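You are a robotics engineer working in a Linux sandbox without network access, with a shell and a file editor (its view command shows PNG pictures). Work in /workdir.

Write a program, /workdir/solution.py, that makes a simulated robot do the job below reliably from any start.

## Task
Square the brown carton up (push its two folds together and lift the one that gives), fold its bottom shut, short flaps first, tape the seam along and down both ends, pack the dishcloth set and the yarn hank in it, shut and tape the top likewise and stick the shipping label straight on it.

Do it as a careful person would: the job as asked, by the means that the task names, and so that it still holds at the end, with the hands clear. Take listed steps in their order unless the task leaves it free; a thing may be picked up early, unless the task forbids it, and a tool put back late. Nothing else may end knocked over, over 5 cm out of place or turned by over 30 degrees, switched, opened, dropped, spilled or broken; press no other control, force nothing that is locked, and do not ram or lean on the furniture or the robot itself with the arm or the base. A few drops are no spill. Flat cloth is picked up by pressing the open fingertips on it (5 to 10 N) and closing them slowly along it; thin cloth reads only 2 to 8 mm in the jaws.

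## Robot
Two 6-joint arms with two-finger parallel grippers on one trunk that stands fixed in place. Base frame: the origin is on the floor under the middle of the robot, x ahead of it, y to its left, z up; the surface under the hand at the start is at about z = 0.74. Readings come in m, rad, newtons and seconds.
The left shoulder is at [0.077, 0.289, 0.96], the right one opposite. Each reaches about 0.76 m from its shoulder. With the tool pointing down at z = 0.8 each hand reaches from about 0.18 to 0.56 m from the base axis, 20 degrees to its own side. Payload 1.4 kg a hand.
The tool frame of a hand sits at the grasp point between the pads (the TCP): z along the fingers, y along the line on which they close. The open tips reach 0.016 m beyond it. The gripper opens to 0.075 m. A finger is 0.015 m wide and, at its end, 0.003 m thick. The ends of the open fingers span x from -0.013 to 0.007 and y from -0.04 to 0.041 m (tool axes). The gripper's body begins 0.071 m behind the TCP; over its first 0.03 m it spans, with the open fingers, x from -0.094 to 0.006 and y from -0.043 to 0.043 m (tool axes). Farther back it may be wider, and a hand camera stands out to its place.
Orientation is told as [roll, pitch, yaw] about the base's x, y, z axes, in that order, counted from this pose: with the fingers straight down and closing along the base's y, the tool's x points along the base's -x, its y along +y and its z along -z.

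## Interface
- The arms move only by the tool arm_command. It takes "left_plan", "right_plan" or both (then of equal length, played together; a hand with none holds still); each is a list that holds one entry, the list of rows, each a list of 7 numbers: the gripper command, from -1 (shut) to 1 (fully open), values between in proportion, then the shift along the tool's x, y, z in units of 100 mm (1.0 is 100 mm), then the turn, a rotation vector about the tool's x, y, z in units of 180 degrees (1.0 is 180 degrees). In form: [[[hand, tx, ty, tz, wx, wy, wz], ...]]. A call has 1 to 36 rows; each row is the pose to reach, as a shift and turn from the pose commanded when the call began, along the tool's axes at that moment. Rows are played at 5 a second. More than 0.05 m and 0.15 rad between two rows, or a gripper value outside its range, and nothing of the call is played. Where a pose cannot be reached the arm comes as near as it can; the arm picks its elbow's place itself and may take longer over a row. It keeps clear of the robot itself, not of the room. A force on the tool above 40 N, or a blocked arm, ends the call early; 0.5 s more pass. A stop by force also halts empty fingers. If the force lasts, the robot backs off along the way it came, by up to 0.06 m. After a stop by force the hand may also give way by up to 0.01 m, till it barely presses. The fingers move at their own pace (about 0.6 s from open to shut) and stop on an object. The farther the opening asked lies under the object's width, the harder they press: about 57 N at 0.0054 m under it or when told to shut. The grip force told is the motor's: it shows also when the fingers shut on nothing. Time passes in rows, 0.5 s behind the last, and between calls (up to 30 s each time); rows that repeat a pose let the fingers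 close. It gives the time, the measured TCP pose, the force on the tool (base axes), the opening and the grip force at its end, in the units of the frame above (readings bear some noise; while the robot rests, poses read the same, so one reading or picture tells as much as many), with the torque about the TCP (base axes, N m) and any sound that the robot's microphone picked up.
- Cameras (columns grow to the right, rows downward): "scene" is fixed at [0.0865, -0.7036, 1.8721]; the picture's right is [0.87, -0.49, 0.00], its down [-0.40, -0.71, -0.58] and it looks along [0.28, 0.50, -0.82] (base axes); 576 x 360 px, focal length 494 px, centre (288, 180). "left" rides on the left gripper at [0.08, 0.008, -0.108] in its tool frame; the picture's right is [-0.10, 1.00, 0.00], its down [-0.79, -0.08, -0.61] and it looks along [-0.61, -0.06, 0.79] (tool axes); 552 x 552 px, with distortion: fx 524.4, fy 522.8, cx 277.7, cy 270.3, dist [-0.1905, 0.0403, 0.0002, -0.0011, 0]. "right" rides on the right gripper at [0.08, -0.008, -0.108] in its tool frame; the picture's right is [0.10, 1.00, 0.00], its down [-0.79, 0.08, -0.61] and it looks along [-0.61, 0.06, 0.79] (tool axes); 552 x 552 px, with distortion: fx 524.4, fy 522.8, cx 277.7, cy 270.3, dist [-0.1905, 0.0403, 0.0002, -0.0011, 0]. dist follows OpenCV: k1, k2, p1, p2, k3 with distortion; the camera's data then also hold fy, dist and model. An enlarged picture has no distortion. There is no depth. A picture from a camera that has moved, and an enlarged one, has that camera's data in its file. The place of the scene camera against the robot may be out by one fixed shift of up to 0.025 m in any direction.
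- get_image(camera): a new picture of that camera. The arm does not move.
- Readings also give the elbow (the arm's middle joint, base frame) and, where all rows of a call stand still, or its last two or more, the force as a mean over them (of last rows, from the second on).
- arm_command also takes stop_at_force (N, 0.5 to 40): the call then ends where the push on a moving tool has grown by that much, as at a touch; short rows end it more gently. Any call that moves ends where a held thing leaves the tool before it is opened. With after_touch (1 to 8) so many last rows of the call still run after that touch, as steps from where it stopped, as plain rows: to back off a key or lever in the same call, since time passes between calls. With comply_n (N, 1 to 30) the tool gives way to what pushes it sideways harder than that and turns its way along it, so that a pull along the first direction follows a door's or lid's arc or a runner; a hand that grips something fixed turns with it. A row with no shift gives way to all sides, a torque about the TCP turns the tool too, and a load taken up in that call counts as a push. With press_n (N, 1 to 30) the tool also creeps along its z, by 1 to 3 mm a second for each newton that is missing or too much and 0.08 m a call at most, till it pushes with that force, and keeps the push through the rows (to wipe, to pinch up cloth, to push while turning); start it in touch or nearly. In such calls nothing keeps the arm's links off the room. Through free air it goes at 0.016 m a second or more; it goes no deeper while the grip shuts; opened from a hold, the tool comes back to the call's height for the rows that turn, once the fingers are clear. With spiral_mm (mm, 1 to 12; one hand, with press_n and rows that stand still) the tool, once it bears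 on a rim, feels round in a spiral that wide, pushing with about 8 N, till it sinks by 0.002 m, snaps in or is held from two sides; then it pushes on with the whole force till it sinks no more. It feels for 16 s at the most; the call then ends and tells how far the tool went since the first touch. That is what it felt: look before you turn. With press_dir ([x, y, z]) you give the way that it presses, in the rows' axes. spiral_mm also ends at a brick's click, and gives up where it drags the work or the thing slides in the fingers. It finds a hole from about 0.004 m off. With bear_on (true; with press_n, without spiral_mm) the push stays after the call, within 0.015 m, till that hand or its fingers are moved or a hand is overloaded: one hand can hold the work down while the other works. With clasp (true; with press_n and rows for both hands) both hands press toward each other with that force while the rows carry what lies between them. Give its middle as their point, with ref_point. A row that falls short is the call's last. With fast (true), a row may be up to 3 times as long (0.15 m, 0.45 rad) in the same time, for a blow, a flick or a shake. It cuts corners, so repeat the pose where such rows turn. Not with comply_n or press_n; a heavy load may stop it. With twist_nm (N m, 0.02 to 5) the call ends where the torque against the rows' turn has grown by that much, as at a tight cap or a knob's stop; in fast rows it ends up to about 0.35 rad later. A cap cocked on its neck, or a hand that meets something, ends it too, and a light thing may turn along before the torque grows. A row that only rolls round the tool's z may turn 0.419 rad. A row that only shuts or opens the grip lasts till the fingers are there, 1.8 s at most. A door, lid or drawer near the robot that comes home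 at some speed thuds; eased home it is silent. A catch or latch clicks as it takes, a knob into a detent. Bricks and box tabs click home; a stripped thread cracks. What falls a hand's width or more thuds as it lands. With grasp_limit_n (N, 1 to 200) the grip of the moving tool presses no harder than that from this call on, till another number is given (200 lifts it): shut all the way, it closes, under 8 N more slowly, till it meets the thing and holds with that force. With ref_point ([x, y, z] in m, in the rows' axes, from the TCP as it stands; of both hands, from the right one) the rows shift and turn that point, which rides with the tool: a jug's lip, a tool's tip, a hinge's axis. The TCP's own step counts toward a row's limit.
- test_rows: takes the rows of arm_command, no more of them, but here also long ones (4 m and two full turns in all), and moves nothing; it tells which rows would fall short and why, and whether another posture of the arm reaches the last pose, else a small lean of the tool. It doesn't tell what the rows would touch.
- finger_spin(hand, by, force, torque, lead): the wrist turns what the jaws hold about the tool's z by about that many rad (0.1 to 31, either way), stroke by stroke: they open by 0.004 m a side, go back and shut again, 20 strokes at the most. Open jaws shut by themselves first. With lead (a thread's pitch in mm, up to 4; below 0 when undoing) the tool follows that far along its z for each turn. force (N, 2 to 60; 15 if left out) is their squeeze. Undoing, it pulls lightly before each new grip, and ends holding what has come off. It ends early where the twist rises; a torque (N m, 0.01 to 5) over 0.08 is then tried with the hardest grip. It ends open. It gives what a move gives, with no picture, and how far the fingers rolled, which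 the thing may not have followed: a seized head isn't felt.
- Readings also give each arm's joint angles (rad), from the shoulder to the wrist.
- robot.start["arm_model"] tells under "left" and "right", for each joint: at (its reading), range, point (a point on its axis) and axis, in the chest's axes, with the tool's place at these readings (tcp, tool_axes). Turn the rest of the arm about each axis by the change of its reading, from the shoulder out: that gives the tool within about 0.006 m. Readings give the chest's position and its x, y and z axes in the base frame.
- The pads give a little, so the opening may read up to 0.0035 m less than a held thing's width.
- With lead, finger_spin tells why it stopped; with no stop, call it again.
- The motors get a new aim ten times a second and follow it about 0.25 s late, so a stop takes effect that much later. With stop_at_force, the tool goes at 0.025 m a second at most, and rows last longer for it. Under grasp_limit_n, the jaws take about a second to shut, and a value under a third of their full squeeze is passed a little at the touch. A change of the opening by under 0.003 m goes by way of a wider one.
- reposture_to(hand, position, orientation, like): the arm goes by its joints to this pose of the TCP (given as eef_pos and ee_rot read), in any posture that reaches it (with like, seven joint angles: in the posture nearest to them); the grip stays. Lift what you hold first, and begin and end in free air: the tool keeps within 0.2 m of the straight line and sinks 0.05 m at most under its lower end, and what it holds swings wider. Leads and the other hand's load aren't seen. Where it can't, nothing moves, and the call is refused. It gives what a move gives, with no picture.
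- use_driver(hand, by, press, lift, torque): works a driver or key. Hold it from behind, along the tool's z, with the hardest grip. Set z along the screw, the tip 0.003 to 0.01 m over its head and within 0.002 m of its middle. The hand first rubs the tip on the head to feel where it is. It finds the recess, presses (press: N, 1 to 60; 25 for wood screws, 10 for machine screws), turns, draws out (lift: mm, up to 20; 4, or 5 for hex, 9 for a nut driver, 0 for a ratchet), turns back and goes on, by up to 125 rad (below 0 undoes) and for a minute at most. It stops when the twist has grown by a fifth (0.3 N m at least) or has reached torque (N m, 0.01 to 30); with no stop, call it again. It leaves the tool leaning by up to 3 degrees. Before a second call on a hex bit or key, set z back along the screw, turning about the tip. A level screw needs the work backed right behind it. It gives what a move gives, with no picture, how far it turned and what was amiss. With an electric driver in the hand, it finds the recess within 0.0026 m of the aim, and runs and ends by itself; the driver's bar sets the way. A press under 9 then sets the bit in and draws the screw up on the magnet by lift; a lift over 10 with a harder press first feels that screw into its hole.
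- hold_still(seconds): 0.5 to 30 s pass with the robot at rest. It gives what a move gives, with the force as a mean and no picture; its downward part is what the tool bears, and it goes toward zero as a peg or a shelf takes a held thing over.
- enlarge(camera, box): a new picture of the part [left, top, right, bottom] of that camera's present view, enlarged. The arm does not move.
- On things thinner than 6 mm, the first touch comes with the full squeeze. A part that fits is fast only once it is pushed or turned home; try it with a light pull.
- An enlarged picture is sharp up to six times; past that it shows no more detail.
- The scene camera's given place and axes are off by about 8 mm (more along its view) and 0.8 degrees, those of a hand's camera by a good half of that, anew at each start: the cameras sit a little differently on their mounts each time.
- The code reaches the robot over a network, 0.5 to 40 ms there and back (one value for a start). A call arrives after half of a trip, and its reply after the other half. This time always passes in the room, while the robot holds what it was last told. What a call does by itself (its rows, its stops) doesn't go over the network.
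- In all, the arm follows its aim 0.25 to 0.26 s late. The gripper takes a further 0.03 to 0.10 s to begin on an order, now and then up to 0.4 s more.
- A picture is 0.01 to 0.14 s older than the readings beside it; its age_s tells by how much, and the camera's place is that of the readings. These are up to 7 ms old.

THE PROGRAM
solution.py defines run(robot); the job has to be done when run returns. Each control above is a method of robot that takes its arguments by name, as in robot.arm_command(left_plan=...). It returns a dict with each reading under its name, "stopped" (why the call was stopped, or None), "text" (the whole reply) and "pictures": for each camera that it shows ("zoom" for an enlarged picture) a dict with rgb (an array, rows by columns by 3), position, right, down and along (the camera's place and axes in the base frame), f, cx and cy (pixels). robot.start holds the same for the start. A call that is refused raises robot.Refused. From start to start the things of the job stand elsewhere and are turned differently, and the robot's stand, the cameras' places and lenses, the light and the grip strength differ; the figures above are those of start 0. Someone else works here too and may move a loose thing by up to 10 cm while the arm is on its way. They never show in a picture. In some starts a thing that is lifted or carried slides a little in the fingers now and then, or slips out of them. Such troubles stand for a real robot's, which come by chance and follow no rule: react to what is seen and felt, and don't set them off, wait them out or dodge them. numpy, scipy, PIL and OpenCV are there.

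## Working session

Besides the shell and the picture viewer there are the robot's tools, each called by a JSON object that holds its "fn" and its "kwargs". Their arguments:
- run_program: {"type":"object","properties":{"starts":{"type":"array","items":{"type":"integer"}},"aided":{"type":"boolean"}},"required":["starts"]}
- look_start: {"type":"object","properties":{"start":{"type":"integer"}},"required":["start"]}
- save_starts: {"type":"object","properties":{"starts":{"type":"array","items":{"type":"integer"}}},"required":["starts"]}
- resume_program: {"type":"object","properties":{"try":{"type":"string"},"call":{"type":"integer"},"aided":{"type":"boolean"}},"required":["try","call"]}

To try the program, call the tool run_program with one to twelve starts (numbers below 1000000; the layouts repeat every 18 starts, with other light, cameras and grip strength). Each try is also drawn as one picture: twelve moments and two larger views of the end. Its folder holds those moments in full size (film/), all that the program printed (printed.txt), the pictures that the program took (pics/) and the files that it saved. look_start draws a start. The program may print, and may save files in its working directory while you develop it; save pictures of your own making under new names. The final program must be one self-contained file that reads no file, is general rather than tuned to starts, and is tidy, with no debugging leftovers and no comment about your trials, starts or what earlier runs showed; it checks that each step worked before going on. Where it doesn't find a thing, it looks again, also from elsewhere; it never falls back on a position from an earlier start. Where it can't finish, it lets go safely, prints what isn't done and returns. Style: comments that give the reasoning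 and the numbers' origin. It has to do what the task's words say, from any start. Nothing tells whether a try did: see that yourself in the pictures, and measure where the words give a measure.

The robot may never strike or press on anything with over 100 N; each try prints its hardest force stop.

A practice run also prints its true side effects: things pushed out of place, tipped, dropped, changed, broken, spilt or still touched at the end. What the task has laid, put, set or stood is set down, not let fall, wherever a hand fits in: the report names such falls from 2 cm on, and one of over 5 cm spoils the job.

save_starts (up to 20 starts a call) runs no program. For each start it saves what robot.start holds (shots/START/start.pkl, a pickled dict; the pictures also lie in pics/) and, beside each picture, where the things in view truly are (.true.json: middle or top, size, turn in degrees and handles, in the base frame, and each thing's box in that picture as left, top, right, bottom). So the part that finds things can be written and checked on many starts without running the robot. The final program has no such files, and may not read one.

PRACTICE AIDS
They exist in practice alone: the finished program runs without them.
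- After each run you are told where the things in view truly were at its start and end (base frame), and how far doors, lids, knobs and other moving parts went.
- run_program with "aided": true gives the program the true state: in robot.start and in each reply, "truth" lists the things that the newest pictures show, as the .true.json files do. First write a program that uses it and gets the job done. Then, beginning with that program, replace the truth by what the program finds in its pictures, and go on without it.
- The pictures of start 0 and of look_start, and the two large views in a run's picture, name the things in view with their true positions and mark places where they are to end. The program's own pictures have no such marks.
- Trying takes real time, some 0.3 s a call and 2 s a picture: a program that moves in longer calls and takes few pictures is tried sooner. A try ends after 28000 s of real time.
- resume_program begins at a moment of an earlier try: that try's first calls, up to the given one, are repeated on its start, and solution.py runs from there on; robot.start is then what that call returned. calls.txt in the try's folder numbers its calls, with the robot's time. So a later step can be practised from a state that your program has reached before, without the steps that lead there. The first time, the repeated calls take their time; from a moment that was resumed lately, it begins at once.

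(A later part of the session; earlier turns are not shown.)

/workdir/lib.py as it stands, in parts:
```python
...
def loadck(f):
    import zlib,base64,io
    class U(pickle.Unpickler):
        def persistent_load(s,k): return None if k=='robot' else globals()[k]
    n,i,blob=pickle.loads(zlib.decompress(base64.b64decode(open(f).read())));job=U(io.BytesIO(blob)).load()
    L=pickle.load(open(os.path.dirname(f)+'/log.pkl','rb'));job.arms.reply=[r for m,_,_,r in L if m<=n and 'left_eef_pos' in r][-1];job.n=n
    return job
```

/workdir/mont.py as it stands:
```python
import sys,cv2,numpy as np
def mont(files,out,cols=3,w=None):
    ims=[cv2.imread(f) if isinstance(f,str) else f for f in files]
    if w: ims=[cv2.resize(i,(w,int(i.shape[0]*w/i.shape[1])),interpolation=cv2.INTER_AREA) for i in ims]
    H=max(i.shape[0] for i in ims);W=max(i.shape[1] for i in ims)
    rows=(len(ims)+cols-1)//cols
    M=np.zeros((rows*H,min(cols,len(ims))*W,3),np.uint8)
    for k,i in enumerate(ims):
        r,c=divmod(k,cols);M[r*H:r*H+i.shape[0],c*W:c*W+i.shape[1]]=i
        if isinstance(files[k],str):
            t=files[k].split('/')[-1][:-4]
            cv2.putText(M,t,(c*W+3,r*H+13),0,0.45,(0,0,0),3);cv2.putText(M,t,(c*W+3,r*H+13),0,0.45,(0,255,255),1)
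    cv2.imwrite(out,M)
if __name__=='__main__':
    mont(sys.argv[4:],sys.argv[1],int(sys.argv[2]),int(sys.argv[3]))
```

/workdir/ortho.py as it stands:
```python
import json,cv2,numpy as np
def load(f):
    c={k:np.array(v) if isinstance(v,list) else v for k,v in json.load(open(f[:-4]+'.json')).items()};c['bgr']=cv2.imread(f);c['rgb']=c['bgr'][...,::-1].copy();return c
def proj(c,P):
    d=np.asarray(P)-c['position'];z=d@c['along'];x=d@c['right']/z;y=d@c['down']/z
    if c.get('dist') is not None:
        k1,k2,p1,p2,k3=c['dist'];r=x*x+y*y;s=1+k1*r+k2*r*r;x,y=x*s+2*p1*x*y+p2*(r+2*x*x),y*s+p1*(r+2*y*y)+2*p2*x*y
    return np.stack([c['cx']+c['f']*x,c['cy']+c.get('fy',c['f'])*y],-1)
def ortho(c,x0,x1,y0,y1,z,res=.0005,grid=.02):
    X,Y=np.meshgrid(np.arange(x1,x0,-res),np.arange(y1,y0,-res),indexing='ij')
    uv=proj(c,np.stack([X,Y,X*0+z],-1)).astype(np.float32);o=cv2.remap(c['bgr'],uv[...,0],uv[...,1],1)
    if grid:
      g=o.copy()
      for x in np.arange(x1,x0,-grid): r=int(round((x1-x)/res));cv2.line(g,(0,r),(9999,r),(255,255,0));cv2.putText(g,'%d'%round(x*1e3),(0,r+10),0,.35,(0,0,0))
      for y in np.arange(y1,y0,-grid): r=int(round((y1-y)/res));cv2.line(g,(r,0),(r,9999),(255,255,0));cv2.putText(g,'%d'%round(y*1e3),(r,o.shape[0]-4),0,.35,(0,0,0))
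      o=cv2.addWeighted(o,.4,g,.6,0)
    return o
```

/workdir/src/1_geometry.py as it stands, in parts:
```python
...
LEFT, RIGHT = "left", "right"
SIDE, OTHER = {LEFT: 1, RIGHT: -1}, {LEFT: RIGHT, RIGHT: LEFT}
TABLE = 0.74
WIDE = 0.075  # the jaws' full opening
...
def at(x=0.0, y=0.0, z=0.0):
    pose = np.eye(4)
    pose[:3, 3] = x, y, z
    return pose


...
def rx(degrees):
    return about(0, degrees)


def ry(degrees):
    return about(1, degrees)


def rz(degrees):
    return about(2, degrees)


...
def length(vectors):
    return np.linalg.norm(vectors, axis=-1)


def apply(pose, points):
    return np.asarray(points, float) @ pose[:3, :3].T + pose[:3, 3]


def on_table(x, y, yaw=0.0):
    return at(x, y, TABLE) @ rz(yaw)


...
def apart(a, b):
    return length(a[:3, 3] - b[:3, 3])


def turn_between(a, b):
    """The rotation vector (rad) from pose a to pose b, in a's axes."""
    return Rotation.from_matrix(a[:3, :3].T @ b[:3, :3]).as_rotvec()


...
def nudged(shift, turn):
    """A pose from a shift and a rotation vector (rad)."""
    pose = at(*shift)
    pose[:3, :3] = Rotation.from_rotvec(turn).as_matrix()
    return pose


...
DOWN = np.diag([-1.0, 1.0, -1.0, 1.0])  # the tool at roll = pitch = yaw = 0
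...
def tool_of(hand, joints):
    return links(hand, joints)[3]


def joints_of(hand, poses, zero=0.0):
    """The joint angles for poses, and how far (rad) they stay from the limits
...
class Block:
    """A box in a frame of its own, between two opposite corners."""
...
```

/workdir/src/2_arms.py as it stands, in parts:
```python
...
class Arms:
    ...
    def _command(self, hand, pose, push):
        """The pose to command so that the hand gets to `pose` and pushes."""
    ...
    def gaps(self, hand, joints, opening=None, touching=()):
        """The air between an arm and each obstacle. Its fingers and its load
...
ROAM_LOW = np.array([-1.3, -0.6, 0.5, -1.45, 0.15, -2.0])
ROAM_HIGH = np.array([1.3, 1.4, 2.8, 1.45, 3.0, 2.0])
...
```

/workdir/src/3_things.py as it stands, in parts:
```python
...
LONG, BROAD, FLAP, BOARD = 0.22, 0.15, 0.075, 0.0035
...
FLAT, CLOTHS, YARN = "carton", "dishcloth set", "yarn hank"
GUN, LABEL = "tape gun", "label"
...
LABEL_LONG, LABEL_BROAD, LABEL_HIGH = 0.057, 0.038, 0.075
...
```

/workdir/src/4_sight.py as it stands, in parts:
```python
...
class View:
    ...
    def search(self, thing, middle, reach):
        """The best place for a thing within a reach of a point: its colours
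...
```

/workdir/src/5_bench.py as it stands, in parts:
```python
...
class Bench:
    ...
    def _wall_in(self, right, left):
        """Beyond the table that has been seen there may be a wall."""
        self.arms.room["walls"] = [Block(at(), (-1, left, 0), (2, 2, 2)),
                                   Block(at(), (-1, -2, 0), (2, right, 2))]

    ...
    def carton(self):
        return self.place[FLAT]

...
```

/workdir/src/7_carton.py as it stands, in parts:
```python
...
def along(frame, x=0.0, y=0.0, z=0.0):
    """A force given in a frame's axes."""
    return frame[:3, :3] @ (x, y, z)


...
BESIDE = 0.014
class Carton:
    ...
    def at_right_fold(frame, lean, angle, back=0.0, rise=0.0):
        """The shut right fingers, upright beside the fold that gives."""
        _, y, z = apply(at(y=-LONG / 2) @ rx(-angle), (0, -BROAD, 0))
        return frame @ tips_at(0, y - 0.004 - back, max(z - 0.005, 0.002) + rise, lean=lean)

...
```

```bash
cd /workdir && sed -n 1,78p src/5_bench.py | grep -v "# dev$"; sed -n '/# ---- calibration/,/def _map_table/p' src/5_bench.py | cut -c1-170; sed -n '/^def run/,$p' src/9_job.py | grep -v "# dev$"
```

```text
# ------------------------------------------------------ what is on the table

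def same_marks(places, looks, other_places, other_looks):
    """Which marks of one picture show in another, and their places there."""
    if min(len(places), len(other_places)) > 20:
        pairs = np.array([(best.queryIdx, best.trainIdx) for best, second
                          in cv2.BFMatcher().knnMatch(looks, other_looks, 2)
                          if best.distance < 0.75 * second.distance])
        if len(pairs) > 20:
            pairs = pairs[np.unique(pairs[:, 1], return_index=True)[1]]  # one to one
        if len(pairs) > 20:
            marks, found = pairs[:, 0], other_places[pairs[:, 1]]
            agree = cv2.findHomography(places[marks, 1:], found[:, 1:], cv2.RANSAC,
                                       0.0015)[1].ravel() > 0
            if agree.sum() > 20 and found[agree, 1:].std(0).min() > 0.015:
                return marks[agree], found[agree]
    return (), ()


def calibration(sights, touches, mounts, home):
    """The joints' zeros, the arms' shifts and the cameras' nudges with which
    the rays meet best and the fingertips touch the flat carton at its height.
    A sight is a camera, its pose as believed, the numbers of the marks seen,
    and the rays toward them in its axes; the first is the scene camera's.
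    In their posture at the start (home), the hands are within 5 mm or so."""
    cameras, poses, marks, rays = zip(*sights)
    shot = np.repeat(np.arange(len(sights)), list(map(len, marks)))
    cameras, poses = np.array(cameras), np.array(poses)
    marks, rays = np.concatenate(marks), np.vstack(rays)
    shared = np.bincount(marks)[marks] > 3
    shot, rays = shot[shared], (rays / length(rays)[:, None])[shared, :, None]
    marks = np.unique(marks[shared], return_inverse=True)[1]
    by_mark = np.eye(marks.max() + 1)[marks].T
    joints = {hand: joints_of(hand, poses[cameras == hand] @ inverse(mounts[hand]))[0]
              for hand in SIDE}

    touches = {hand: joints_of(hand, touches[hand])[0] for hand in SIDE}

    def unpack(x):
        """The unknowns count in their usual sizes (m and rad). The last ones
        are what is left unexplained in the joints at each picture."""
        x = x.reshape(-1, 6)
        zero = x[:2] * (0.015, 0.015, 0.015, 0.04, 0.04, 0.02)
        shift = [at(*0.02 * three) for three in x[2].reshape(2, 3)]
        askew = [nudged(*six.reshape(2, 3) * [[size], [0.012]])
                 for six, size in zip(x[3:6], (0.004, 0.004, 0.02))]
        return [dict(zip((*SIDE, "scene"), part)) for part in (zero, shift, askew)], 0.0015 * x[5:]

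    def misses(x):
        (zero, shift, askew), jitter = unpack(x)
        true, gaps = poses @ askew["scene"], []
        for hand in SIDE:
            tools = tool_of(hand, joints[hand] + zero[hand] + jitter[cameras == hand])
            true[cameras == hand] = shift[hand] @ tools @ mounts[hand] @ askew[hand]
            touch, start = shift[hand] @ tool_of(hand, [touches[hand], home[hand]] + zero[hand])
            gaps += [apply(touch, TIP)[2] - TABLE - FLAT_HIGH,
                     *(start - tool_of(hand, home[hand]))[:3, 3] / 5]
        ways, origins = true[shot, :3, :3] @ rays, true[shot, :3, 3:]
        across = np.eye(3) - ways * ways.transpose(0, 2, 1)
        meetings = np.linalg.solve(np.tensordot(by_mark, across, 1),
                                   np.tensordot(by_mark, across @ origins, 1))
        toward = meetings[marks] - origins
        angles = across @ toward / (ways * toward).sum(1, keepdims=True)
        return np.r_[1000 * angles.ravel(), 1000 * np.array(gaps), x]  # mrad and mm

    start = np.zeros(6 * (5 + len(sights)))
    best = least_squares(misses, start, max_nfev=5, x_scale=20)
    if abs(best.fun).max() > 8:
        raise Setback("the calibration did not add up")
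    return unpack(best.x)[0]


class Bench:
    """Finds the things, and keeps the arms' list of obstacles up to date."""

    def __init__(self, robot, arms):
        self.robot, self.arms = robot, arms
    # ---- calibration

    def _viewpoints(self, hand, point, count=10):
        """Postures, as unlike as can be, in which a hand's camera faces a point."""
        arms = self.arms
        joints = arms.chance.uniform(ROAM_LOW, ROAM_HIGH, (60000, 6))
        cameras = tool_of(hand, joints) @ self.mounts[hand]
        rays = point - cameras[:, :3, 3]
        far = length(rays)
        joints = joints[((rays * cameras[:, :3, 2]).sum(1) > 0.96 * far) & (far < 0.55)
                        & (rays[:, 0] > 0.7 * far) & (cameras[:, 2, 3] < TABLE + 0.35)]
        joints = joints[arms.gaps(hand, joints, WIDE).min(1) > 0.045]
        chosen = [arms.joints(hand)]
        for _ in range(count):
            unlike = length((joints[:, None] - chosen) / joints.std(0)).min(1)
            chosen.append(joints[unlike.argmax()])
        return tool_of(hand, np.array(sorted(chosen[1:], key=lambda q: q[5])))

    def _touch(self, hand):
        """A hand's pose with its fingertips on the flat carton's upper wall."""
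        def poses(y, lean):
            point = apply(self.carton, (0, y, FLAT_HIGH))
            pose = tips_at(*point, heading=bearing(hand, point), lean=lean)
            return [pose, at(z=0.1) @ pose, at(z=-0.04) @ pose]

        arms, options = self.arms, product((-0.08, -0.14, -0.2), range(5, 50, 5))
        pose = poses(*max(options, key=lambda option: min(
            arms.solve(hand, poses(*option))[1].min(), 0.3) - option[1] / 300))[0]
        arms.travel(hand, at(z=0.1) @ pose, 0)
        arms.move({hand: at(z=0.025) @ pose})
        if not arms.lower(hand, 0.07):
            raise Setback("the fingers did not meet the flat carton")
        touch = arms.pose(hand)
        arms.move({hand: at(z=0.1) @ pose})
        return touch

    def _calibrate(self):
        """Each joint reads up to 4 degrees wrong and each camera sits askew,
        which adds up to 0.03 m at the fingers. So all cameras look at the
        leaflet's print, and those errors are chosen so that the rays toward
        each printed mark meet."""
        arms, sheet = self.arms, self.arms.room["leaflet"][0].frame
        middle = apply(sheet, (0, 0, 0.14))
        self.stand_back(apply(sheet, corners((0,), np.r_[-0.2:0.2:5j], np.r_[0:0.3:4j])))
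        quarters = apply(sheet, corners((0,), (-0.1, 0.1), (0.07, 0.21)))
        places, looks = map(np.vstack, zip(*[self.zoom(quarter, 0.22).marks(sheet)
                                             for quarter in quarters]))
        sights = [("scene", self.scene.pose, np.arange(len(places)), places)]
        touches = {}
        for hand in SIDE:
            parked = arms.aim[hand]
            for pose in self._viewpoints(hand, middle):
                arms.travel(hand, pose, WIDE)
                arms.move({hand: pose})  # lets the arm come to rest
                view = self.look(hand)
                sights.append((hand, view.pose, *same_marks(places, looks, *view.marks(sheet))))
            touches[hand] = self._touch(hand)
            arms.travel(hand, parked, WIDE)
        pickle.dump((sights, sheet, self.mounts, touches, arms.home), open('cal.pkl', 'wb')); dbg('marks', [len(s[2]) for s in sights])  # dev
        sights = [(camera, pose, marks, apply(inverse(pose) @ sheet, places))
                  for camera, pose, marks, places in sights if len(marks)]
        if any(sum(sight[0] == hand for sight in sights) < 6 for hand in SIDE):
            raise Setback("the hands' cameras did not see the leaflet")
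        zero, shift, askew = calibration(
            sights, touches, {hand: self.mounts[hand] @ self.askew[hand] for hand in SIDE},
            arms.home)
        for hand in SIDE:
            arms.adjust(hand, zero[hand], shift[hand])
        self.askew = {camera: self.askew[camera] @ askew[camera] for camera in askew}
        dbg('cal', *[(1000 * z).round() for z in zero.values()], *[(1000 * a[:3, 3]).round() for a in (*shift.values(), *askew.values())])  # dev

    # ---- the table

    def _map_table(self, *views):
def run(robot):
    job = Job(robot)
    steps = job.steps()
    try:
        while steps:
            job.attempt(steps[0][1])
            del steps[0]
        print("The carton is packed, taped and labelled.")
    except (Setback, robot.Refused):
        print("Not done:", "; ".join(what for what, _ in steps))
        with suppress(Setback, robot.Refused):
            job.let_go()
```

```bash
cd /workdir && grep -n "ROAM_LOW" src/2_arms.py | head -3; cat > t_v.py <<'E'
from lib import *
import time
for d in sorted(glob.glob('runs/07[034]_start*')):
    job=loadck(d+'/ck1');b=job.bench;arms=job.arms
    line=[l for l in open(d+'/out.txt') if ' edge ' in l][0]
    x,y,yaw=eval(line.split('leaflet')[1].split('walls')[0]);r,l=map(float,line.split('walls')[1].split())
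    leaflet = on_table(x, y, yaw) @ ry(29)
    arms.room={k:v for k,v in arms.room.items() if k not in (GUN,LABEL,CLOTHS,YARN)}
    arms.room["leaflet"] = [Block(leaflet, (0, -0.26, 0), (0.2, 0.26, 0.31)),Block(on_table(x + 0.02, y) @ ry(15), (0, 0.26, 0), (0.2, 0.62, 0.3))]
    b._wall_in(r,l)
    arms.room["not yet seen"] = [Block(at(), (-1, -2, 0), (2, 2, TABLE + LABEL_HIGH))]
    point=apply(leaflet,(0,0,0.14));out=[]
    for hand in SIDE:
        t=time.time()
        joints = arms.chance.uniform(ROAM_LOW, ROAM_HIGH, (60000, 6))
        cameras = tool_of(hand, joints) @ b.mounts[hand]
        rays = point - cameras[:, :3, 3]
        far = length(rays)
        ok=((rays * cameras[:, :3, 2]).sum(1) > 0.96 * far) & (rays[:, 0] > 0.7 * far) & (cameras[:, 2, 3] < TABLE + 0.35)
        joints,far=joints[ok],far[ok]
        free=arms.gaps(hand, joints, WIDE).min(1) > 0.045
        out.append((int((far<.55).sum()),*[int((free&(far<f)).sum()) for f in(.55,.6,.65)]))
    print(d[5:],int(d.split('start')[1])%18,(x,y),out,'%.2f'%(time.time()-t),[l for l in open(d+'/out.txt') if 'calcost' in l][0].split()[2:4])
E
python3 t_v.py
```

```text
346:            trial = np.clip(waypoints + change, ROAM_LOW, ROAM_HIGH)
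354:ROAM_LOW = np.array([-1.3, -0.6, 0.5, -1.45, 0.15, -2.0])
070_start36 0 (0.77, -0.112) [(157, 4, 22, 46), (290, 42, 82, 115)] 0.25 ['178.2009', '1.8834']
070_start37 1 (0.75, -0.101) [(189, 12, 45, 82), (357, 49, 85, 127)] 0.24 ['360.5814', '3.3443']
070_start41 5 (0.71, 0.138) [(420, 94, 140, 165), (211, 9, 16, 29)] 0.19 ['251.2995', '2.6003']
070_start42 6 (0.675, -0.046) [(283, 45, 88, 119), (385, 79, 114, 144)] 0.20 ['386.6063', '3.3915']
070_start43 7 (0.724, -0.021) [(314, 49, 83, 127), (326, 40, 73, 99)] 0.29 ['240.1478', '2.0644']
070_start44 8 (0.66, -0.04) [(308, 57, 99, 123), (389, 81, 114, 134)] 0.21 ['283.4406', '2.7455']
070_start46 10 (0.75, -0.107) [(168, 9, 28, 54), (311, 52, 100, 135)] 0.26 ['288.6534', '3.0457']
070_start49 13 (0.762, 0.051) [(318, 37, 74, 123), (197, 15, 33, 67)] 0.22 ['281.2151', '2.0471']
070_start51 15 (0.81, 0.053) [(236, 15, 47, 83), (154, 9, 19, 37)] 0.23 ['190.8933', '3.4614']
070_start52 16 (0.681, 0.016) [(379, 72, 115, 151), (367, 59, 97, 129)] 0.22 ['233.034', '3.0101']
073_start38 2 (0.586, 0.027) [(468, 111, 123, 124), (371, 79, 97, 105)] 0.19 ['164.9964', '3.551']
073_start39 3 (0.6, -0.076) [(322, 68, 90, 108), (476, 130, 149, 150)] 0.21 ['415.4621', '2.6681']
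073_start40 4 (0.79, 0.081) [(263, 23, 46, 92), (171, 1, 22, 52)] 0.23 ['198.5674', '2.5001']
073_start45 9 (0.69, 0.112) [(421, 99, 139, 170), (226, 22, 41, 58)] 0.19 ['248.0136', '1.9933']
073_start47 11 (0.7, 0.061) [(370, 66, 101, 124), (274, 40, 77, 129)] 0.20 ['385.8154', '2.7064']
073_start48 12 (0.715, 0.003) [(296, 48, 81, 113), (279, 35, 79, 112)] 0.22 ['404.3848', '2.4399']
073_start50 14 (0.597, -0.013) [(405, 93, 107, 115), (407, 63, 66, 66)] 0.20 ['325.5812', '3.0043']
073_start53 17 (0.77, 0.083) [(320, 38, 80, 122), (174, 10, 29, 56)] 0.22 ['316.3964', '2.8753']
073_start55 1 (0.775, -0.1) [(166, 4, 25, 50), (272, 35, 77, 114)] 0.26 ['303.8117', '2.788']
073_start60 6 (0.661, -0.058) [(289, 44, 86, 112), (378, 85, 118, 132)] 0.22 ['288.1599', '2.6673']
074_start39 3 (0.6, -0.079) [(316, 77, 101, 113), (476, 120, 131, 133)] 0.24 ['402.7375', '3.4205']
074_start54 0 (0.76, -0.14) [(142, 8, 23, 57), (352, 54, 84, 116)] 0.32 ['217.3424', '2.6648']
074_start55 1 (0.773, -0.1) [(167, 5, 26, 51), (274, 34, 76, 111)] 0.23 ['316.5424', '2.7675']
074_start56 2 (0.613, 0.079) [(444, 112, 137, 145), (307, 66, 84, 95)] 0.18 ['255.5137', '3.7399']
074_start57 3 (0.64, -0.083) [(297, 61, 101, 121), (484, 114, 140, 157)] 0.22 ['276.4472', '2.5007']
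074_start58 4 (0.74, 0.108) [(370, 66, 117, 149), (174, 9, 31, 63)] 0.20 ['274.1723', '2.5264']
074_start59 5 (0.723, 0.058) [(341, 50, 97, 125), (243, 26, 63, 113)] 0.22 ['275.1975', '3.3248']
074_start61 7 (0.72, -0.013) [(317, 49, 84, 128), (314, 36, 77, 103)] 0.23 ['259.3226', '2.1874']
074_start62 8 (0.65, -0.07) [(302, 58, 96, 120), (476, 112, 137, 156)] 0.22 ['331.9528', '2.7009']
074_start63 9 (0.707, 0.14) [(422, 86, 129, 163), (179, 17, 38, 64)] 0.19 ['132.4499', '2.191']
074_start64 10 (0.724, -0.094) [(199, 20, 40, 78), (340, 70, 108, 139)] 0.27 ['256.8119', '3.0961']
074_start65 11 (0.73, 0.064) [(360, 60, 98, 137), (254, 18, 45, 89)] 0.23 ['313.8877', '2.521']
```

```bash
cd /workdir && sed -n 1,127p src/2_arms.py | grep -v "# dev$" | sed -n '1,200p' | cut -c1-130; sed -n '/def back_off/,/^$/p' src/2_arms.py
```

```text
# -------------------------------------------------------------------- motion

ROWS_PER_SECOND, ROWS_PER_CALL = 5, 36
ROW_SHIFT, ROW_TURN = 0.047, 0.14  # just inside what one row may do
AIR = 0.03  # kept round a travelling arm: it covers sag and cut corners
# The beam under the arms, as far out as test_rows keeps the hands from it.
BEAM = Block(at(), (-0.3, -0.5, TABLE), (0.16, 0.5, 0.9))


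def each(value_of):
    return {hand: value_of(hand) for hand in SIDE}


@dataclass
class Load:
    """What a hand holds, in the tool's axes."""
    name: str = ""
    balls: tuple = ()
    weight: float = 0.0
    middle: tuple = (0.0, 0.0, 0.0)
    contact: tuple = (0.0, 0.0, 0.0)  # where the hand's push acts


class Arms:
    """Moves the arms. They are soft, so a push is had by commanding each
    joint as far beyond its aim as the torque for that push deflects it."""

    def __init__(self, robot):
        self.robot, self.reply = robot, robot.start
        self.zero = {hand: np.zeros(6) for hand in SIDE}  # joints at reading 0
        self.shift = dict.fromkeys(SIDE, at())  # of the mounts, from the model's
        self.sense = {hand: np.zeros(6) for hand in SIDE}  # their last way
        self.torque = {hand: np.zeros(6) for hand in SIDE}
        self.push = {hand: np.zeros(3) for hand in SIDE}
        self.aim, self.sent = each(self.pose), each(self.reading)
        self.home = each(self.joints)
        self.unsure = set(SIDE)  # hands whose commanded pose is only guessed
        self.idle = set(SIDE)  # hands that may be sent out of the other's way
        self.jaws = {hand: WIDE for hand in SIDE}
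        self.load = {hand: Load() for hand in SIDE}
        self.heard = ""
        self.chance = np.random.default_rng(0)
        # The obstacles by name. The robot's own are its mast and the arms' mounts.
        self.room = {
            "table": [Block(at(), (-1, -2, 0), (2, 2, TABLE))],
            "robot": [Block(at(), (-0.3, -0.08, 0), (0.0, 0.08, 2))]
            + [Block(at(*mount(hand)), (-0.05, -0.05, -0.1), (0.05, 0.05, 0.0))
               for hand in SIDE]}

    # ---- readings

    def reading(self, hand):
        roll, pitch, yaw = np.degrees(self.reply[hand + "_ee_rot"])
        return (at(*self.reply[hand + "_eef_pos"])
                @ rz(yaw) @ ry(pitch) @ rx(roll) @ DOWN)

    def unread(self, hand, joints):
        """How far the joints truly are beyond their readings."""
        sag = np.r_[0, SAG * np.sin(np.cumsum(joints[1:4])), 0, 0]
        return (self.zero[hand] + sag - FLEX * self.torque[hand]
                - PLAY * self.sense[hand])

    def corrected(self, hand, reading):
        joints = joints_of(hand, reading)[0]
        return self.shift[hand] @ tool_of(hand, joints + self.unread(hand, joints))

    def pose(self, hand):
        return self.corrected(hand, self.reading(hand))

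    def solve(self, hand, poses):
        """As joints_of, for the arm as it has been calibrated."""
        return joints_of(hand, inverse(self.shift[hand]) @ poses, self.zero[hand])

    def nearest(self, hand, pose):
        """A pose within the joints' ranges. Where need be, it keeps the fingers'
        place and gives up some of their direction."""
        low = LOWEST + np.maximum(self.zero[hand], 0) + 0.02
        high = HIGHEST + np.minimum(self.zero[hand], 0) - 0.02
        for _ in range(8):
            joints, spare = self.solve(hand, pose)
            if spare > 0.015:
                break
            near = tool_of(hand, np.clip(joints, low, high))
            pose = at(*(pose - near)[:3, 3]) @ near
        return pose

    def adjust(self, hand, zero, shift):
        joints = self.solve(hand, self.aim[hand])[0]
        self.zero[hand] = self.zero[hand] + zero
        self.shift[hand] = self.shift[hand] @ shift
        self.aim[hand] = self.shift[hand] @ tool_of(hand, joints + zero)

    def tips(self, hand, frame=at()):
        """Where the fingers' ends are, in a frame."""
        return apply(inverse(frame) @ self.pose(hand), TIP)

    def opening(self, hand):
        return self.reply[hand + "_gripper_width"]

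    def joints(self, hand):
        return joints_of(hand, self.aim[hand])[0]

    # ---- straight moves

    def move(self, paths=None, push=None, jaws=None, speed=0.12, dwell=0.0):
        """Take hands along poses (as many for one as for the other) while
        their pushes change to the given ones. A hand that moves and is given
        no push ends with none."""
        paths, push, jaws = dict(paths or {}), dict(push or {}), jaws or {}
        self.jaws.update(jaws)
        for hand in {*push, *jaws} - set(paths):
            paths[hand] = self.aim[hand]
            push.setdefault(hand, self.push[hand])
        self.idle -= set(paths)
        count = max(np.size(path) // 16 for path in paths.values())
        stops = {hand: zip(np.broadcast_to(path, (count, 4, 4)).copy(),
                           np.zeros((count, 3)) + push.get(hand, 0.0))
                 for hand, path in paths.items()}
        rows = [{hand: (self.aim[hand], self.push[hand]) for hand in paths}]
        for _ in range(count):
            goal = {hand: next(stops[hand]) for hand in paths}
            rows += self._subdivide(rows[-1], goal, speed)
        rows += rows[-1:] * round(dwell * ROWS_PER_SECOND)
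        commands = [{hand: self._command(hand, *row[hand]) for hand in paths}
                    for row in rows[1:]]
        self._run(commands)

    def back_off(self, hand):
        """Stop pushing, let go of what is only pinched, and draw back."""
        empty = not self.load[hand].name
        self.move(push={hand: 0.0}, dwell=0.4,
                  jaws={hand: max(self.jaws[hand], 0.015)} if empty else None)
        way = [at(z=0.3 * back) @ self.aim[hand] @ at(z=-back) for back in np.r_[0:0.06:7j]]
        clear = self.gaps(hand, joints_of(hand, way)[0]).min(1) >= min(
            self.gaps(hand, self.joints(hand)).min(), 0.01)
        farthest = np.flatnonzero(clear & (self.solve(hand, way)[1] > 0)).max(initial=0)
        self.move({hand: way[farthest]}, speed=0.05)
```

```bash
cd /workdir && cat > t_s.py <<'E'
from lib import *
import re
def reading(r,hand):
    roll, pitch, yaw = np.degrees(r[hand + "_ee_rot"])
    return at(*r[hand + "_eef_pos"]) @ rz(yaw) @ ry(pitch) @ rx(roll) @ DOWN
for d in sorted(glob.glob('runs/07[34]_start*')):
    L=pickle.load(open(d+'/log.pkl','rb'))
    txt=open(d+'/out.txt').read()
    ns=[int(m)+1 for m in re.findall(r'\[(\d+)\] sq 2[02] 19',txt)]
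    lean=re.findall(r'push_folds_together:\d+ r \[(\d+)',txt)
    sent=None
    for n,name,kw,r in L:
        if 'right_eef_pos' not in r: continue
        if sent is None: sent=reading(r,'right')
        if name=='arm_command' and kw.get('right_plan'):
            rows=kw['right_plan'][0]
            m=re.search(r'row (\d+)',r.get('stopped') or '')
            row=np.array(rows[int(m.group(1))-1] if m else rows[-1])
            before=sent
            sent=sent@nudged(row[1:4]/10,row[4:7]*np.pi)
            if n in ns:
                p=reading(r,'right')
                print(d[5:],lean[0],len(rows),'err %.3f %.3f'%(apart(sent,p),length(turn_between(sent,p))),'before %.3f'%apart(before,prev), joints_of('right',sent)[0]-joints_of('right',p)[0],'t %.1f'%(r['t']-tprev),'STOP' if r['stopped'] else '')
        if r.get('stopped'): sent=reading(r,'right')
        prev=reading(r,'right');tprev=r['t']
E
python3 t_s.py
```

```text
Traceback (most recent call last):
  File "/workdir/t_s.py", line 15, in <module>
    if name=='arm_command' and kw.get('right_plan'):
                               ^^^^^^
AttributeError: 'str' object has no attribute 'get'
```

```bash
cd /workdir && sed -n 1,58p dev.py | cut -c1-200 | grep -n "log" ; head -c 700 runs/074_start65/calls.txt
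```

```text
9:        s.r, s.n, s.start, s.Refused, s.truth, s.log, s.t = robot, n, robot.start, robot.Refused, {}, [], 0
14:        s.log.append((s.n, name, where(), {k: v for k, v in r.items() if k not in ('pictures', 'arm_model')}))
1 0.8 s reposture_to
2 3.4 s arm_command
3 3.4 s enlarge
4 4.4 s reposture_to
5 6.0 s arm_command
6 6.1 s get_image
7 6.2 s enlarge
8 6.4 s enlarge
9 6.6 s enlarge
10 6.8 s enlarge
11 14.3 s arm_command
12 15.0 s arm_command
13 15.0 s get_image
14 17.8 s arm_command
15 18.5 s arm_command
16 18.6 s get_image
17 21.8 s arm_command
18 22.5 s arm_command
19 22.5 s get_image
20 26.3 s arm_command
21 27.1 s arm_command
22 27.1 s get_image
23 32.4 s arm_command
24 33.1 s arm_command
25 33.1 s get_image
26 38.0 s arm_command
27 38.7 s arm_command
28 38.7 s get_image
29 45.0 s arm_command
30 45.7 s arm_command
31 45.7 s get_image
32 49.8 s arm_command
33 50.5 s arm_command
34 50.5 s get_image
35 56.4
```

```bash
cd /workdir && sed -n '/def _command/,/^$/p;/def _subdivide/,/^$/p' src/2_arms.py; grep -n "STIFF" src/1_geometry.py; sed -n '/def at_right_fold/,/^$/p' src/7_carton.py; cat > t_s.py <<'E'
from lib import *
import re
def reading(r,hand):
    roll, pitch, yaw = np.degrees(r[hand + "_ee_rot"])
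    return at(*r[hand + "_eef_pos"]) @ rz(yaw) @ ry(pitch) @ rx(roll) @ DOWN
for d in sorted(glob.glob('runs/07[34]_start*')):
    L=pickle.load(open(d+'/log.pkl','rb'));job=loadck(d+'/ck1');arms=job.arms
    for l in open(d+'/out.txt'):
        if 'find carton' in l and '(' in l: fr=on_table(*eval('('+l.split('(')[1].split(')')[0]+')'))@at(y=BESIDE)
        m=re.search(r'push_folds_together:\d+ r \[(\d+)',l)
        if m: lean=int(m.group(1))
        m=re.search(r'\[(\d+)\] sq (2[02]) 19',l)
        if m:
            n=int(m.group(1))+1;angle=22 if m.group(2)=='22' else 25
            r=[x[3] for x in L if x[0]==n][0]
            diagonal = apply(rx(-angle), (0, BROAD, 0)) + (0, LONG, 0)
            _, y, z = 26 * diagonal / length(diagonal)
            sent=arms._command(RIGHT,job.carton.at_right_fold(fr,lean,angle),along(fr,0,y,z));p=reading(r,'right')
            print(d[5:],lean,'err %.3f %.3f'%(apart(sent,p),length(turn_between(sent,p))), joints_of('right',sent)[0]-joints_of('right',p)[0],'STOP' if r['stopped'] else '')
E
python3 t_s.py
```

```text
    def _subdivide(start, goal, speed):
        """Rows that keep to the speed, to 0.12 rad and to 3 N a row."""
        ends = {hand: start[hand] + goal[hand] for hand in goal}
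        steps = 1 + int(max(
            max(apart(a, b) * ROWS_PER_SECOND / speed,
                length(turn_between(a, b)) / 0.12, length(g - f) / 3)
            for a, f, b, g in ends.values()))
        return [{hand: (blend(a, b, share), f + share * (g - f))
                 for hand, (a, f, b, g) in ends.items()}
                for share in np.arange(1, steps + 1) / steps]

    def _command(self, hand, pose, push):
        """The pose to command so that the hand gets to `pose` and pushes."""
        pose = self.nearest(hand, pose)
        (before, joints), load = self.solve(hand, [self.aim[hand], pose])[0], self.load[hand]
        moved = (joints - before) / TRAIL
        self.sense[hand] = np.clip(self.sense[hand] + 1.5 * moved, -1, 1)
        self.aim[hand], self.push[hand] = pose, push
        self.torque[hand] = (torques(hand, joints, load.contact, push)
                             + torques(hand, joints, load.middle, (0, 0, load.weight)))
        joints = (joints - self.unread(hand, joints) + TRAIL * self.sense[hand]
                  + self.torque[hand] / STIFFNESS)
        return tool_of(hand, np.clip(joints, LOWEST + 0.003, HIGHEST - 0.003))

149:STIFFNESS = np.array([80.0, 80.0, 80.0, 14.0, 12.0, 10.0])
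    def at_right_fold(frame, lean, angle, back=0.0, rise=0.0):
        """The shut right fingers, upright beside the fold that gives."""
        _, y, z = apply(at(y=-LONG / 2) @ rx(-angle), (0, -BROAD, 0))
        return frame @ tips_at(0, y - 0.004 - back, max(z - 0.005, 0.002) + rise, lean=lean)

073_start38 10 err 0.097 0.397 [ 0.081  0.019  0.002 -0.17  -0.351  0.095] 
073_start39 0 err 0.096 0.365 [ 0.085  0.025 -0.003 -0.143 -0.337  0.098] 
073_start40 20 err 0.135 0.476 [ 0.113  0.003 -0.031 -0.288 -0.315  0.097] 
073_start45 15 err 0.135 0.504 [ 0.102  0.021 -0.017 -0.291 -0.376  0.14 ] STOP
073_start45 10 err 0.123 0.441 [ 0.1    0.035 -0.028 -0.25  -0.34   0.102] 
073_start47 15 err 0.124 0.497 [ 0.086  0.012 -0.022 -0.27  -0.378  0.111] STOP
073_start47 15 err 0.120 0.438 [ 0.102  0.02  -0.04  -0.221 -0.324  0.112] 
073_start48 10 err 0.125 0.436 [ 0.116  0.023 -0.013 -0.26  -0.336  0.086] 
073_start50 30 err 0.112 0.455 [ 0.085  0.015 -0.028 -0.218 -0.338  0.1  ] 
073_start53 20 err 0.129 0.465 [ 0.113  0.02  -0.029 -0.261 -0.33   0.097] 
073_start55 0 err 0.103 0.393 [ 0.093  0.024  0.007 -0.164 -0.368  0.082] 
073_start60 5 err 0.102 0.383 [ 0.09   0.02  -0.004 -0.188 -0.337  0.094] 
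074_start39 0 err 0.094 0.370 [ 0.076  0.02   0.008 -0.211 -0.316  0.101] 
074_start55 0 err 0.103 0.390 [ 0.094  0.021  0.011 -0.17  -0.364  0.087] 
074_start56 0 err 0.103 0.365 [ 0.099  0.04  -0.017 -0.176 -0.325  0.077] 
074_start57 0 err 0.104 0.382 [ 0.098  0.018  0.002 -0.188 -0.335  0.102] 
074_start58 20 err 0.132 0.472 [ 0.112  0.018 -0.027 -0.293 -0.32   0.095] 
074_start59 15 err 0.130 0.487 [ 0.094 -0.003 -0.028 -0.337 -0.297  0.074] 
074_start61 10 err 0.114 0.431 [ 0.092  0.011 -0.007 -0.261 -0.337  0.087] 
074_start62 0 err 0.103 0.393 [ 0.092  0.03  -0.005 -0.184 -0.358  0.082] 
074_start63 15 err 0.131 0.453 [ 0.12   0.018 -0.022 -0.248 -0.333  0.089] 
074_start64 0 err 0.103 0.387 [ 0.094  0.024  0.007 -0.175 -0.361  0.095] 
074_start65 15 err 0.125 0.498 [ 0.088  0.017 -0.017 -0.286 -0.374  0.109] STOP
074_start65 10 err 0.131 0.509 [ 0.094  0.024 -0.034 -0.265 -0.401  0.126] STOP
074_start65 5 err 0.109 0.427 [ 0.082  0.025 -0.015 -0.236 -0.346  0.082] 
```

```bash
cd /workdir && grep "^\[1[6-9][0-9]\]\|^\[20" runs/074_start65/out.txt | cut -c1-150 | sed 's/T wall.*//' | grep -v choose;  for d in runs/074_start*; do echo -n "${d:5} "; grep "\] sq 2[05]\|\] sq [34]" $d/out.txt | sed 's/[][]/ /g' | awk '{printf "(%s %s: %.3f %.3f F%.0f) ", $3,$4, sqrt(($6-$9)^2+$10^2), $10,$11}'; echo; done; grep -l "sq 22 26.*[0-9] b" runs/0[56]*/out.txt | tail -22 | while read f; do echo -n "${f:5:12} "; grep "\] sq " $f | head -6| awk '{printf "(%s %s F%s: %s) ", $3,$4,$(NF-3),$(NF-1)}'; echo; done
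```

```text
[161] carton (0.417, 0.124, -0.2) tube [3.646] iou 0.967 
[162] find carton scene (0.418, 0.128, 0.4) 
[166] confirm 0.97 seen 0.58
[167] table [-0.006  0.11   0.003] [-0.002 -0.295  0.002]
[169] sq 2 6 [-0.005  0.109  0.002] [-0.002 -0.265  0.003] 5.9 -5.1  - b
[170] sq 8 14 [-0.004  0.109  0.002] [-0.    -0.263  0.016] 16.0 -13.8  - b
[171] sq 20 19 [-0.005  0.108  0.002] [-0.    -0.254  0.051] 16.6 -15.6  - b
[172] sq 25 26 [-0.004  0.108  0.001] [ 0.001 -0.245  0.07 ] 22.1 -18.3  - b
[173] sq 31 14 [-0.005  0.109  0.002] [ 0.002 -0.24   0.078] 11.9 -11.4  - b
[174] sq 40 9 [-0.004  0.109  0.002] [ 0.003 -0.226  0.097] 8.0 -7.6  - b
[175] sq 55 6 [-0.005  0.109  0.003] [ 0.003 -0.196  0.122] 4.7 -7.1  - b
[176] sq 75 4 [-0.004  0.109  0.003] [ 0.002 -0.149  0.142] 3.9 -4.1  - b
[177] sq 75 3 [-0.005  0.109  0.003] [ 0.002 -0.149  0.142] 4.0 -3.4  - b
[182] carton (0.421, 0.138, 2.7) tube [23.05] iou 0.907 0.907 0.908 0.907 0.879 
[185] confirm 0.87 seen 0.49
[185] carton (0.377, 0.121, 30.4) noted [] iou 0.952 
[185] SETBACK square_up:2298>fold_over:1674>confirm_carton:1218 the carton has been moved 
[191] carton (0.421, 0.138, 3.0) tube [22.938] iou 0.905 0.905 0.905 0.906 0.874 
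[194] confirm 0.88 seen 0.49
[194] carton (0.377, 0.12, 31.0) noted [] iou 0.955 
[201] 140 
[206] carton (0.419, 0.175, -1.3) tube [85.699] iou 0.980 
[207] == STEP 2 turning it bottom up t 354.0 cpu 23
[208] carton (0.419, 0.171, -1.3) before [] iou 0.968 0.731 
[208] WARN route attempt:2219>tumble:2315>carry:1727>travel:573 left dishcloth set -0.0083 ends -0.0083 20 0.0138
074_start39 (20 19: 0.365 0.047 F18) (25 26: 0.361 0.066 F24) (31 14: 0.356 0.076 F12) (40 9: 0.347 0.095 F6) 
074_start54 
074_start55 (20 19: 0.365 0.047 F18) (25 26: 0.363 0.063 F23) (31 14: 0.359 0.073 F13) (40 9: 0.353 0.090 F6) 
074_start56 (20 19: 0.365 0.045 F16) (25 26: 0.360 0.066 F22) (31 14: 0.357 0.075 F10) (40 9: 0.350 0.092 F6) 
074_start57 (20 19: 0.366 0.046 F16) (25 26: 0.363 0.063 F22) (31 14: 0.358 0.074 F11) (40 9: 0.352 0.091 F7) 
074_start58 (20 19: 0.371 0.041 F17) (25 26: 0.368 0.061 F23) (31 14: 0.364 0.070 F11) (40 9: 0.355 0.089 F6) 
074_start59 (20 19: 0.371 0.035 F17) (25 26: 0.369 0.054 F24) (31 14: 0.364 0.067 F13) (40 9: 0.355 0.089 F9) 
074_start61 (20 19: 0.375 0.041 F18) (25 26: 0.370 0.059 F25) (31 14: 0.363 0.073 F11) (40 9: 0.355 0.089 F5) 
074_start62 (20 19: 0.370 0.048 F16) (25 26: 0.367 0.065 F21) (31 14: 0.363 0.074 F13) (40 9: 0.354 0.093 F9) 
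074_start63 (20 19: 0.369 0.042 F16) (25 26: 0.366 0.063 F24) (31 14: 0.361 0.076 F12) (40 9: 0.351 0.095 F6) 
074_start64 (20 19: 0.370 0.046 F18) (25 26: 0.366 0.064 F24) (31 14: 0.361 0.073 F12) (40 9: 0.355 0.089 F8) 
074_start65 (20 19: 0.368 0.045 F15) (20 19: 0.367 0.049 F17) (20 19: 0.366 0.051 F17) (25 26: 0.360 0.070 F22) (31 14: 0.358 0.078 F12) (40 9: 0.349 0.097 F8) 
```

```bash
cd /workdir && cat runs/*/out.txt runs/*/printed.txt 2>/dev/null | grep -o "row [0-9]* ([a-z]* hand): the arm was blocked" | awk '{print $2}' | sort -n | uniq -c | tr '\n' ' '; rm -f v/a.png; python3 mont.py v/a.png 3 560 runs/074_start65/dbg_182_carton.jpg runs/074_start65/dbg_185_carton.jpg runs/074_start65/dbg_208_carton.jpg; sed -n '/def _sprung_back/,/^$/p;/def fold_over/,/def carry/p' src/7_carton.py | grep -v "# dev$" | head -70;  sed -n '/def square_up/,/^$/p' src/9_job.py
```

```text
      4 1       6 2      23 3      17 4       9 5      12 6       3 8       3 10       1 12       1 14       3 15       4 18       1 34     def fold_over(self, angle):
        """Board springs back by about a third, so the end walls are pushed as
        far past square as they go (135 degrees), and held till they have set."""
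        arms, frame = self.arms, self.bench.carton @ at(y=BESIDE)
        left = self._stop_left_fold(frame)
        lean, = arms.choose(
            RIGHT, product(range(0, 41, 5)),
            lambda lean: [self.astride_right_fold(frame, lean, a, rise=0.02)
                          for a in (angle, 90, 120, 145)],
            0.05, (FLAT, "table", "arm"), lambda lean: lean / 50)
        right = partial(self.astride_right_fold, frame, lean)
        arms.travel(RIGHT, right(angle, 2 * BESIDE, 0.06), 0.05)
        self.bench.confirm_carton()
        arms.move({LEFT: left(), RIGHT: right(angle, 2 * BESIDE, 0.01)}, {LEFT: (0, 0, -1.5)},
                  speed=0.05)
        arms.move({RIGHT: [right(angle, BESIDE + 0.005), right(angle)]}, speed=0.04)
        arms.move({RIGHT: [right(a) for a in np.linspace(angle, 92, 5)]},
                  {LEFT: along(frame, 0, -3, -1), RIGHT: along(frame, 0, 3, -1)}, speed=0.05)
        arms.move({RIGHT: [right(100), right(110)]}, {RIGHT: along(frame, 0, 3, -6)}, speed=0.05)
        # From here the push goes down into the table, and the left hand is in
        # the wall's way.
        arms.move({LEFT: [left(0.03, 0.01), left(0.11, 0.06)]})
        arms.move({RIGHT: [right(a) for a in (120, 130, 140)]}, {RIGHT: (0, 0, -5)},
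                  speed=0.05, dwell=7)
        arms.move({RIGHT: [right(a, 0, 0.005) for a in np.linspace(130, 86, 5)]}, speed=0.06)
        arms.move({RIGHT: [right(86, 0.012, 0.02), right(86, 0.03, 0.06)]}, speed=0.08)
        return self._sprung_back(frame, 88)

    def _sprung_back(self, frame, angle):
    def _sprung_back(self, frame, angle):
        self.bench.note_carton(frame, tube(angle))
        self.bench.note_carton(frame, tube(angle))
        return angle
        return angle


    # ---- once it is square

    def carry(self, goal, height, new_height=None):
    def square_up(self):
        for _ in range(12):
            if self.wall_angle > 20:
                _, self.wall_angle = self.bench.see_carton(self.wall_angle, tube=tube)
            if 78 < self.wall_angle < 102:
                self.bench.note_carton(self.bench.carton, tube(90))
                return
            if self.wall_angle > 20:
                self.make_room(self.bench.carton)
                self.wall_angle = self.carton.fold_over(self.wall_angle)
                continue
            self.make_room(self.flat_spot)
            self.bench.locate(FLAT)
            if near(self.bench.carton, self.flat_spot):
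                self.make_room(self.bench.carton)
                self.wall_angle = 30  # it may give, even if the push ends early
                self.wall_angle = self.carton.push_folds_together()
            else:
                self.carton.slide(self.flat_spot)
        raise Setback("the carton did not stay square")
```

View /workdir/v/a.png

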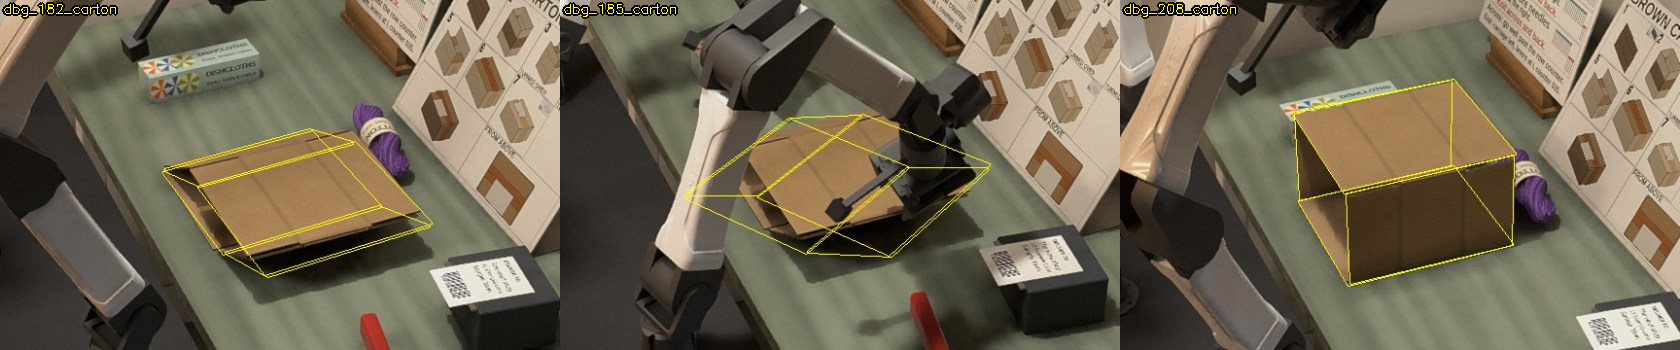

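```bash
cd /workdir && sed -n '/def stand_back/,/def peer/p' src/5_bench.py | grep -v "# dev$"; sed -n '/def _stop_left_fold/,/def push_folds/p;/^class Carton/,/def slide/p' src/7_carton.py | grep -v "# dev$"; sed -n '/def travel/,/^$/p;/def park/,/^$/p;/def make_way/,/^$/p' src/2_arms.py | grep -v "# dev$"; grep -n "    def " src/2_arms.py | tail -12
```

```text
    def stand_back(self, points, hands=SIDE):
        """Draw in those arms that hide any of these points."""
        for hand in hands:
            self.arms.park(hand, partial(self.hidden, points=points))

    def peer(self, hand, point):
class Carton:
    """Squares the carton up, turns it, and folds its flaps."""

    def __init__(self, arms, bench):
        self.arms, self.bench = arms, bench

    # ---- while it is flat

    def slide(self, goal):
    def _stop_left_fold(self, frame):
        """Bring the left fingers over the left fold; returns their poses."""
        def poses(*option):
            return [self.at_left_fold(frame, *option, back) for back in (0, 0.01)]
        option = self.arms.choose(LEFT, product((0, 15, -15), (50,)), poses, 0,
                                  (FLAT, "table", "arm"), lambda heading, _: abs(heading) / 100)
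        left = partial(self.at_left_fold, frame, *option)
        self.arms.travel(LEFT, left(0, 0.06), 0)
        return left

    def push_folds_together(self):
    def travel(self, hand, pose, opening=None):
        """Go to a pose through free air, by the joints and round obstacles."""
        if hand in self.unsure:
            self._anchor(hand)
        opening = self.jaws[hand] if opening is None else opening
        goal, other = joints_of(hand, self.nearest(hand, pose))[0], OTHER[hand]
        if other in self.idle:
            balls = self.bulk(hand, goal)
            self.park(other, lambda bulk: 10 * max(0.1 - gap_between(balls, bulk), 0))
        route = self._route(hand, goal, max(opening, self.jaws[hand]))
        self.move({hand: tool_of(hand, route)}, jaws={hand: opening}, speed=0.22)

    def park(self, hand, nuisance):
        """Leave an arm idle, and draw it in if its bulk is then less of a nuisance."""
        now = self.joints(hand)

203:    def _play(self, commands, **options):
230:    def _anchor(self, hand):
246:    def bulk(self, hand, joints=None, opening=None):
255:    def gaps(self, hand, joints, opening=None, touching=()):
269:    def ease(self, hand, poses, opening=None, touching=()):
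280:    def choose(self, hand, options, poses_of, opening=None, touching=(),
284:        def merit(option):
289:    def travel(self, hand, pose, opening=None):
301:    def park(self, hand, nuisance):
305:        def cost(joints):
316:    def _route(self, hand, goal, opening):
323:        def rate(waypoints):
```

```bash
cd /workdir && sed -n 301,315p src/2_arms.py; sed -n '/def at_left_fold/,/^$/p' src/7_carton.py; tail -n 8 runs/074_start54/out.txt | cut -c1-150; sed -n '/def press_label/,/^$/p' src/9_job.py; sed -n '/    def press(/,/^$/p' src/8_tape.py
```

```text
    def park(self, hand, nuisance):
        """Leave an arm idle, and draw it in if its bulk is then less of a nuisance."""
        now = self.joints(hand)

        def cost(joints):
            tight = self.gaps(hand, joints).min() < AIR / 2
            return nuisance(self.bulk(hand, joints)) + tight + 0.005 * length(joints - now)

        best = min([now] + [np.array([swing, *bent, np.pi / 2, now[5]])
                            for swing in np.arange(-1.2, 0.7, 0.3) for bent in DRAWN_IN], key=cost)
        idle, self.idle = self.idle | {hand}, set()
        if best is not now:
            self.travel(hand, tool_of(hand, best))
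        self.idle = idle

    def at_left_fold(frame, heading, roll, back=0.0, height=0.002):
        """The shut left fingers, laid so far over that only their very end
        meets the fold. It then bears on the lower layer, as it must: pushed
        on the upper one, the carton is only pressed flatter."""
        return frame @ tips_at(0, LONG / 2 + 0.002 + back, height, heading=heading, roll=-roll)

[270] find carton scene (0.419, 0.064, 0.8) T wall - b[-,-,-,-] t[-,-,-,-]
[270]  choose _stop_left_fold:1612 l [0.0, 50.0] spare 0.66 gap 0.029 table 0.0s
[271]  choose push_folds_together:1622 r [0.0] spare 0.32 gap 0.034 robot 0.0s
[273] confirm 0.97 seen 0.45
[274] table [-0.003  0.113 -0.001] [-0.002 -0.294  0.001]
[276] sq 2 6 [-0.004  0.101  0.004] [-0.    -0.239  0.003] -1.2 -0.9  - b
[276] SETBACK square_up:2305>push_folds_together:1646 a finger rode over its fold T wall - b[-,-,-,-] t[-,-,-,-]
[276] == FAILED Setback('too many setbacks') T wall - b[-,-,-,-] t[-,-,-,-] 
    def press_label(self):
        self.labelling.press_on()
        self.bench.see_carton()
        if not self.labelling.straight():
            raise Setback("the label does not lie flat and straight")
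```

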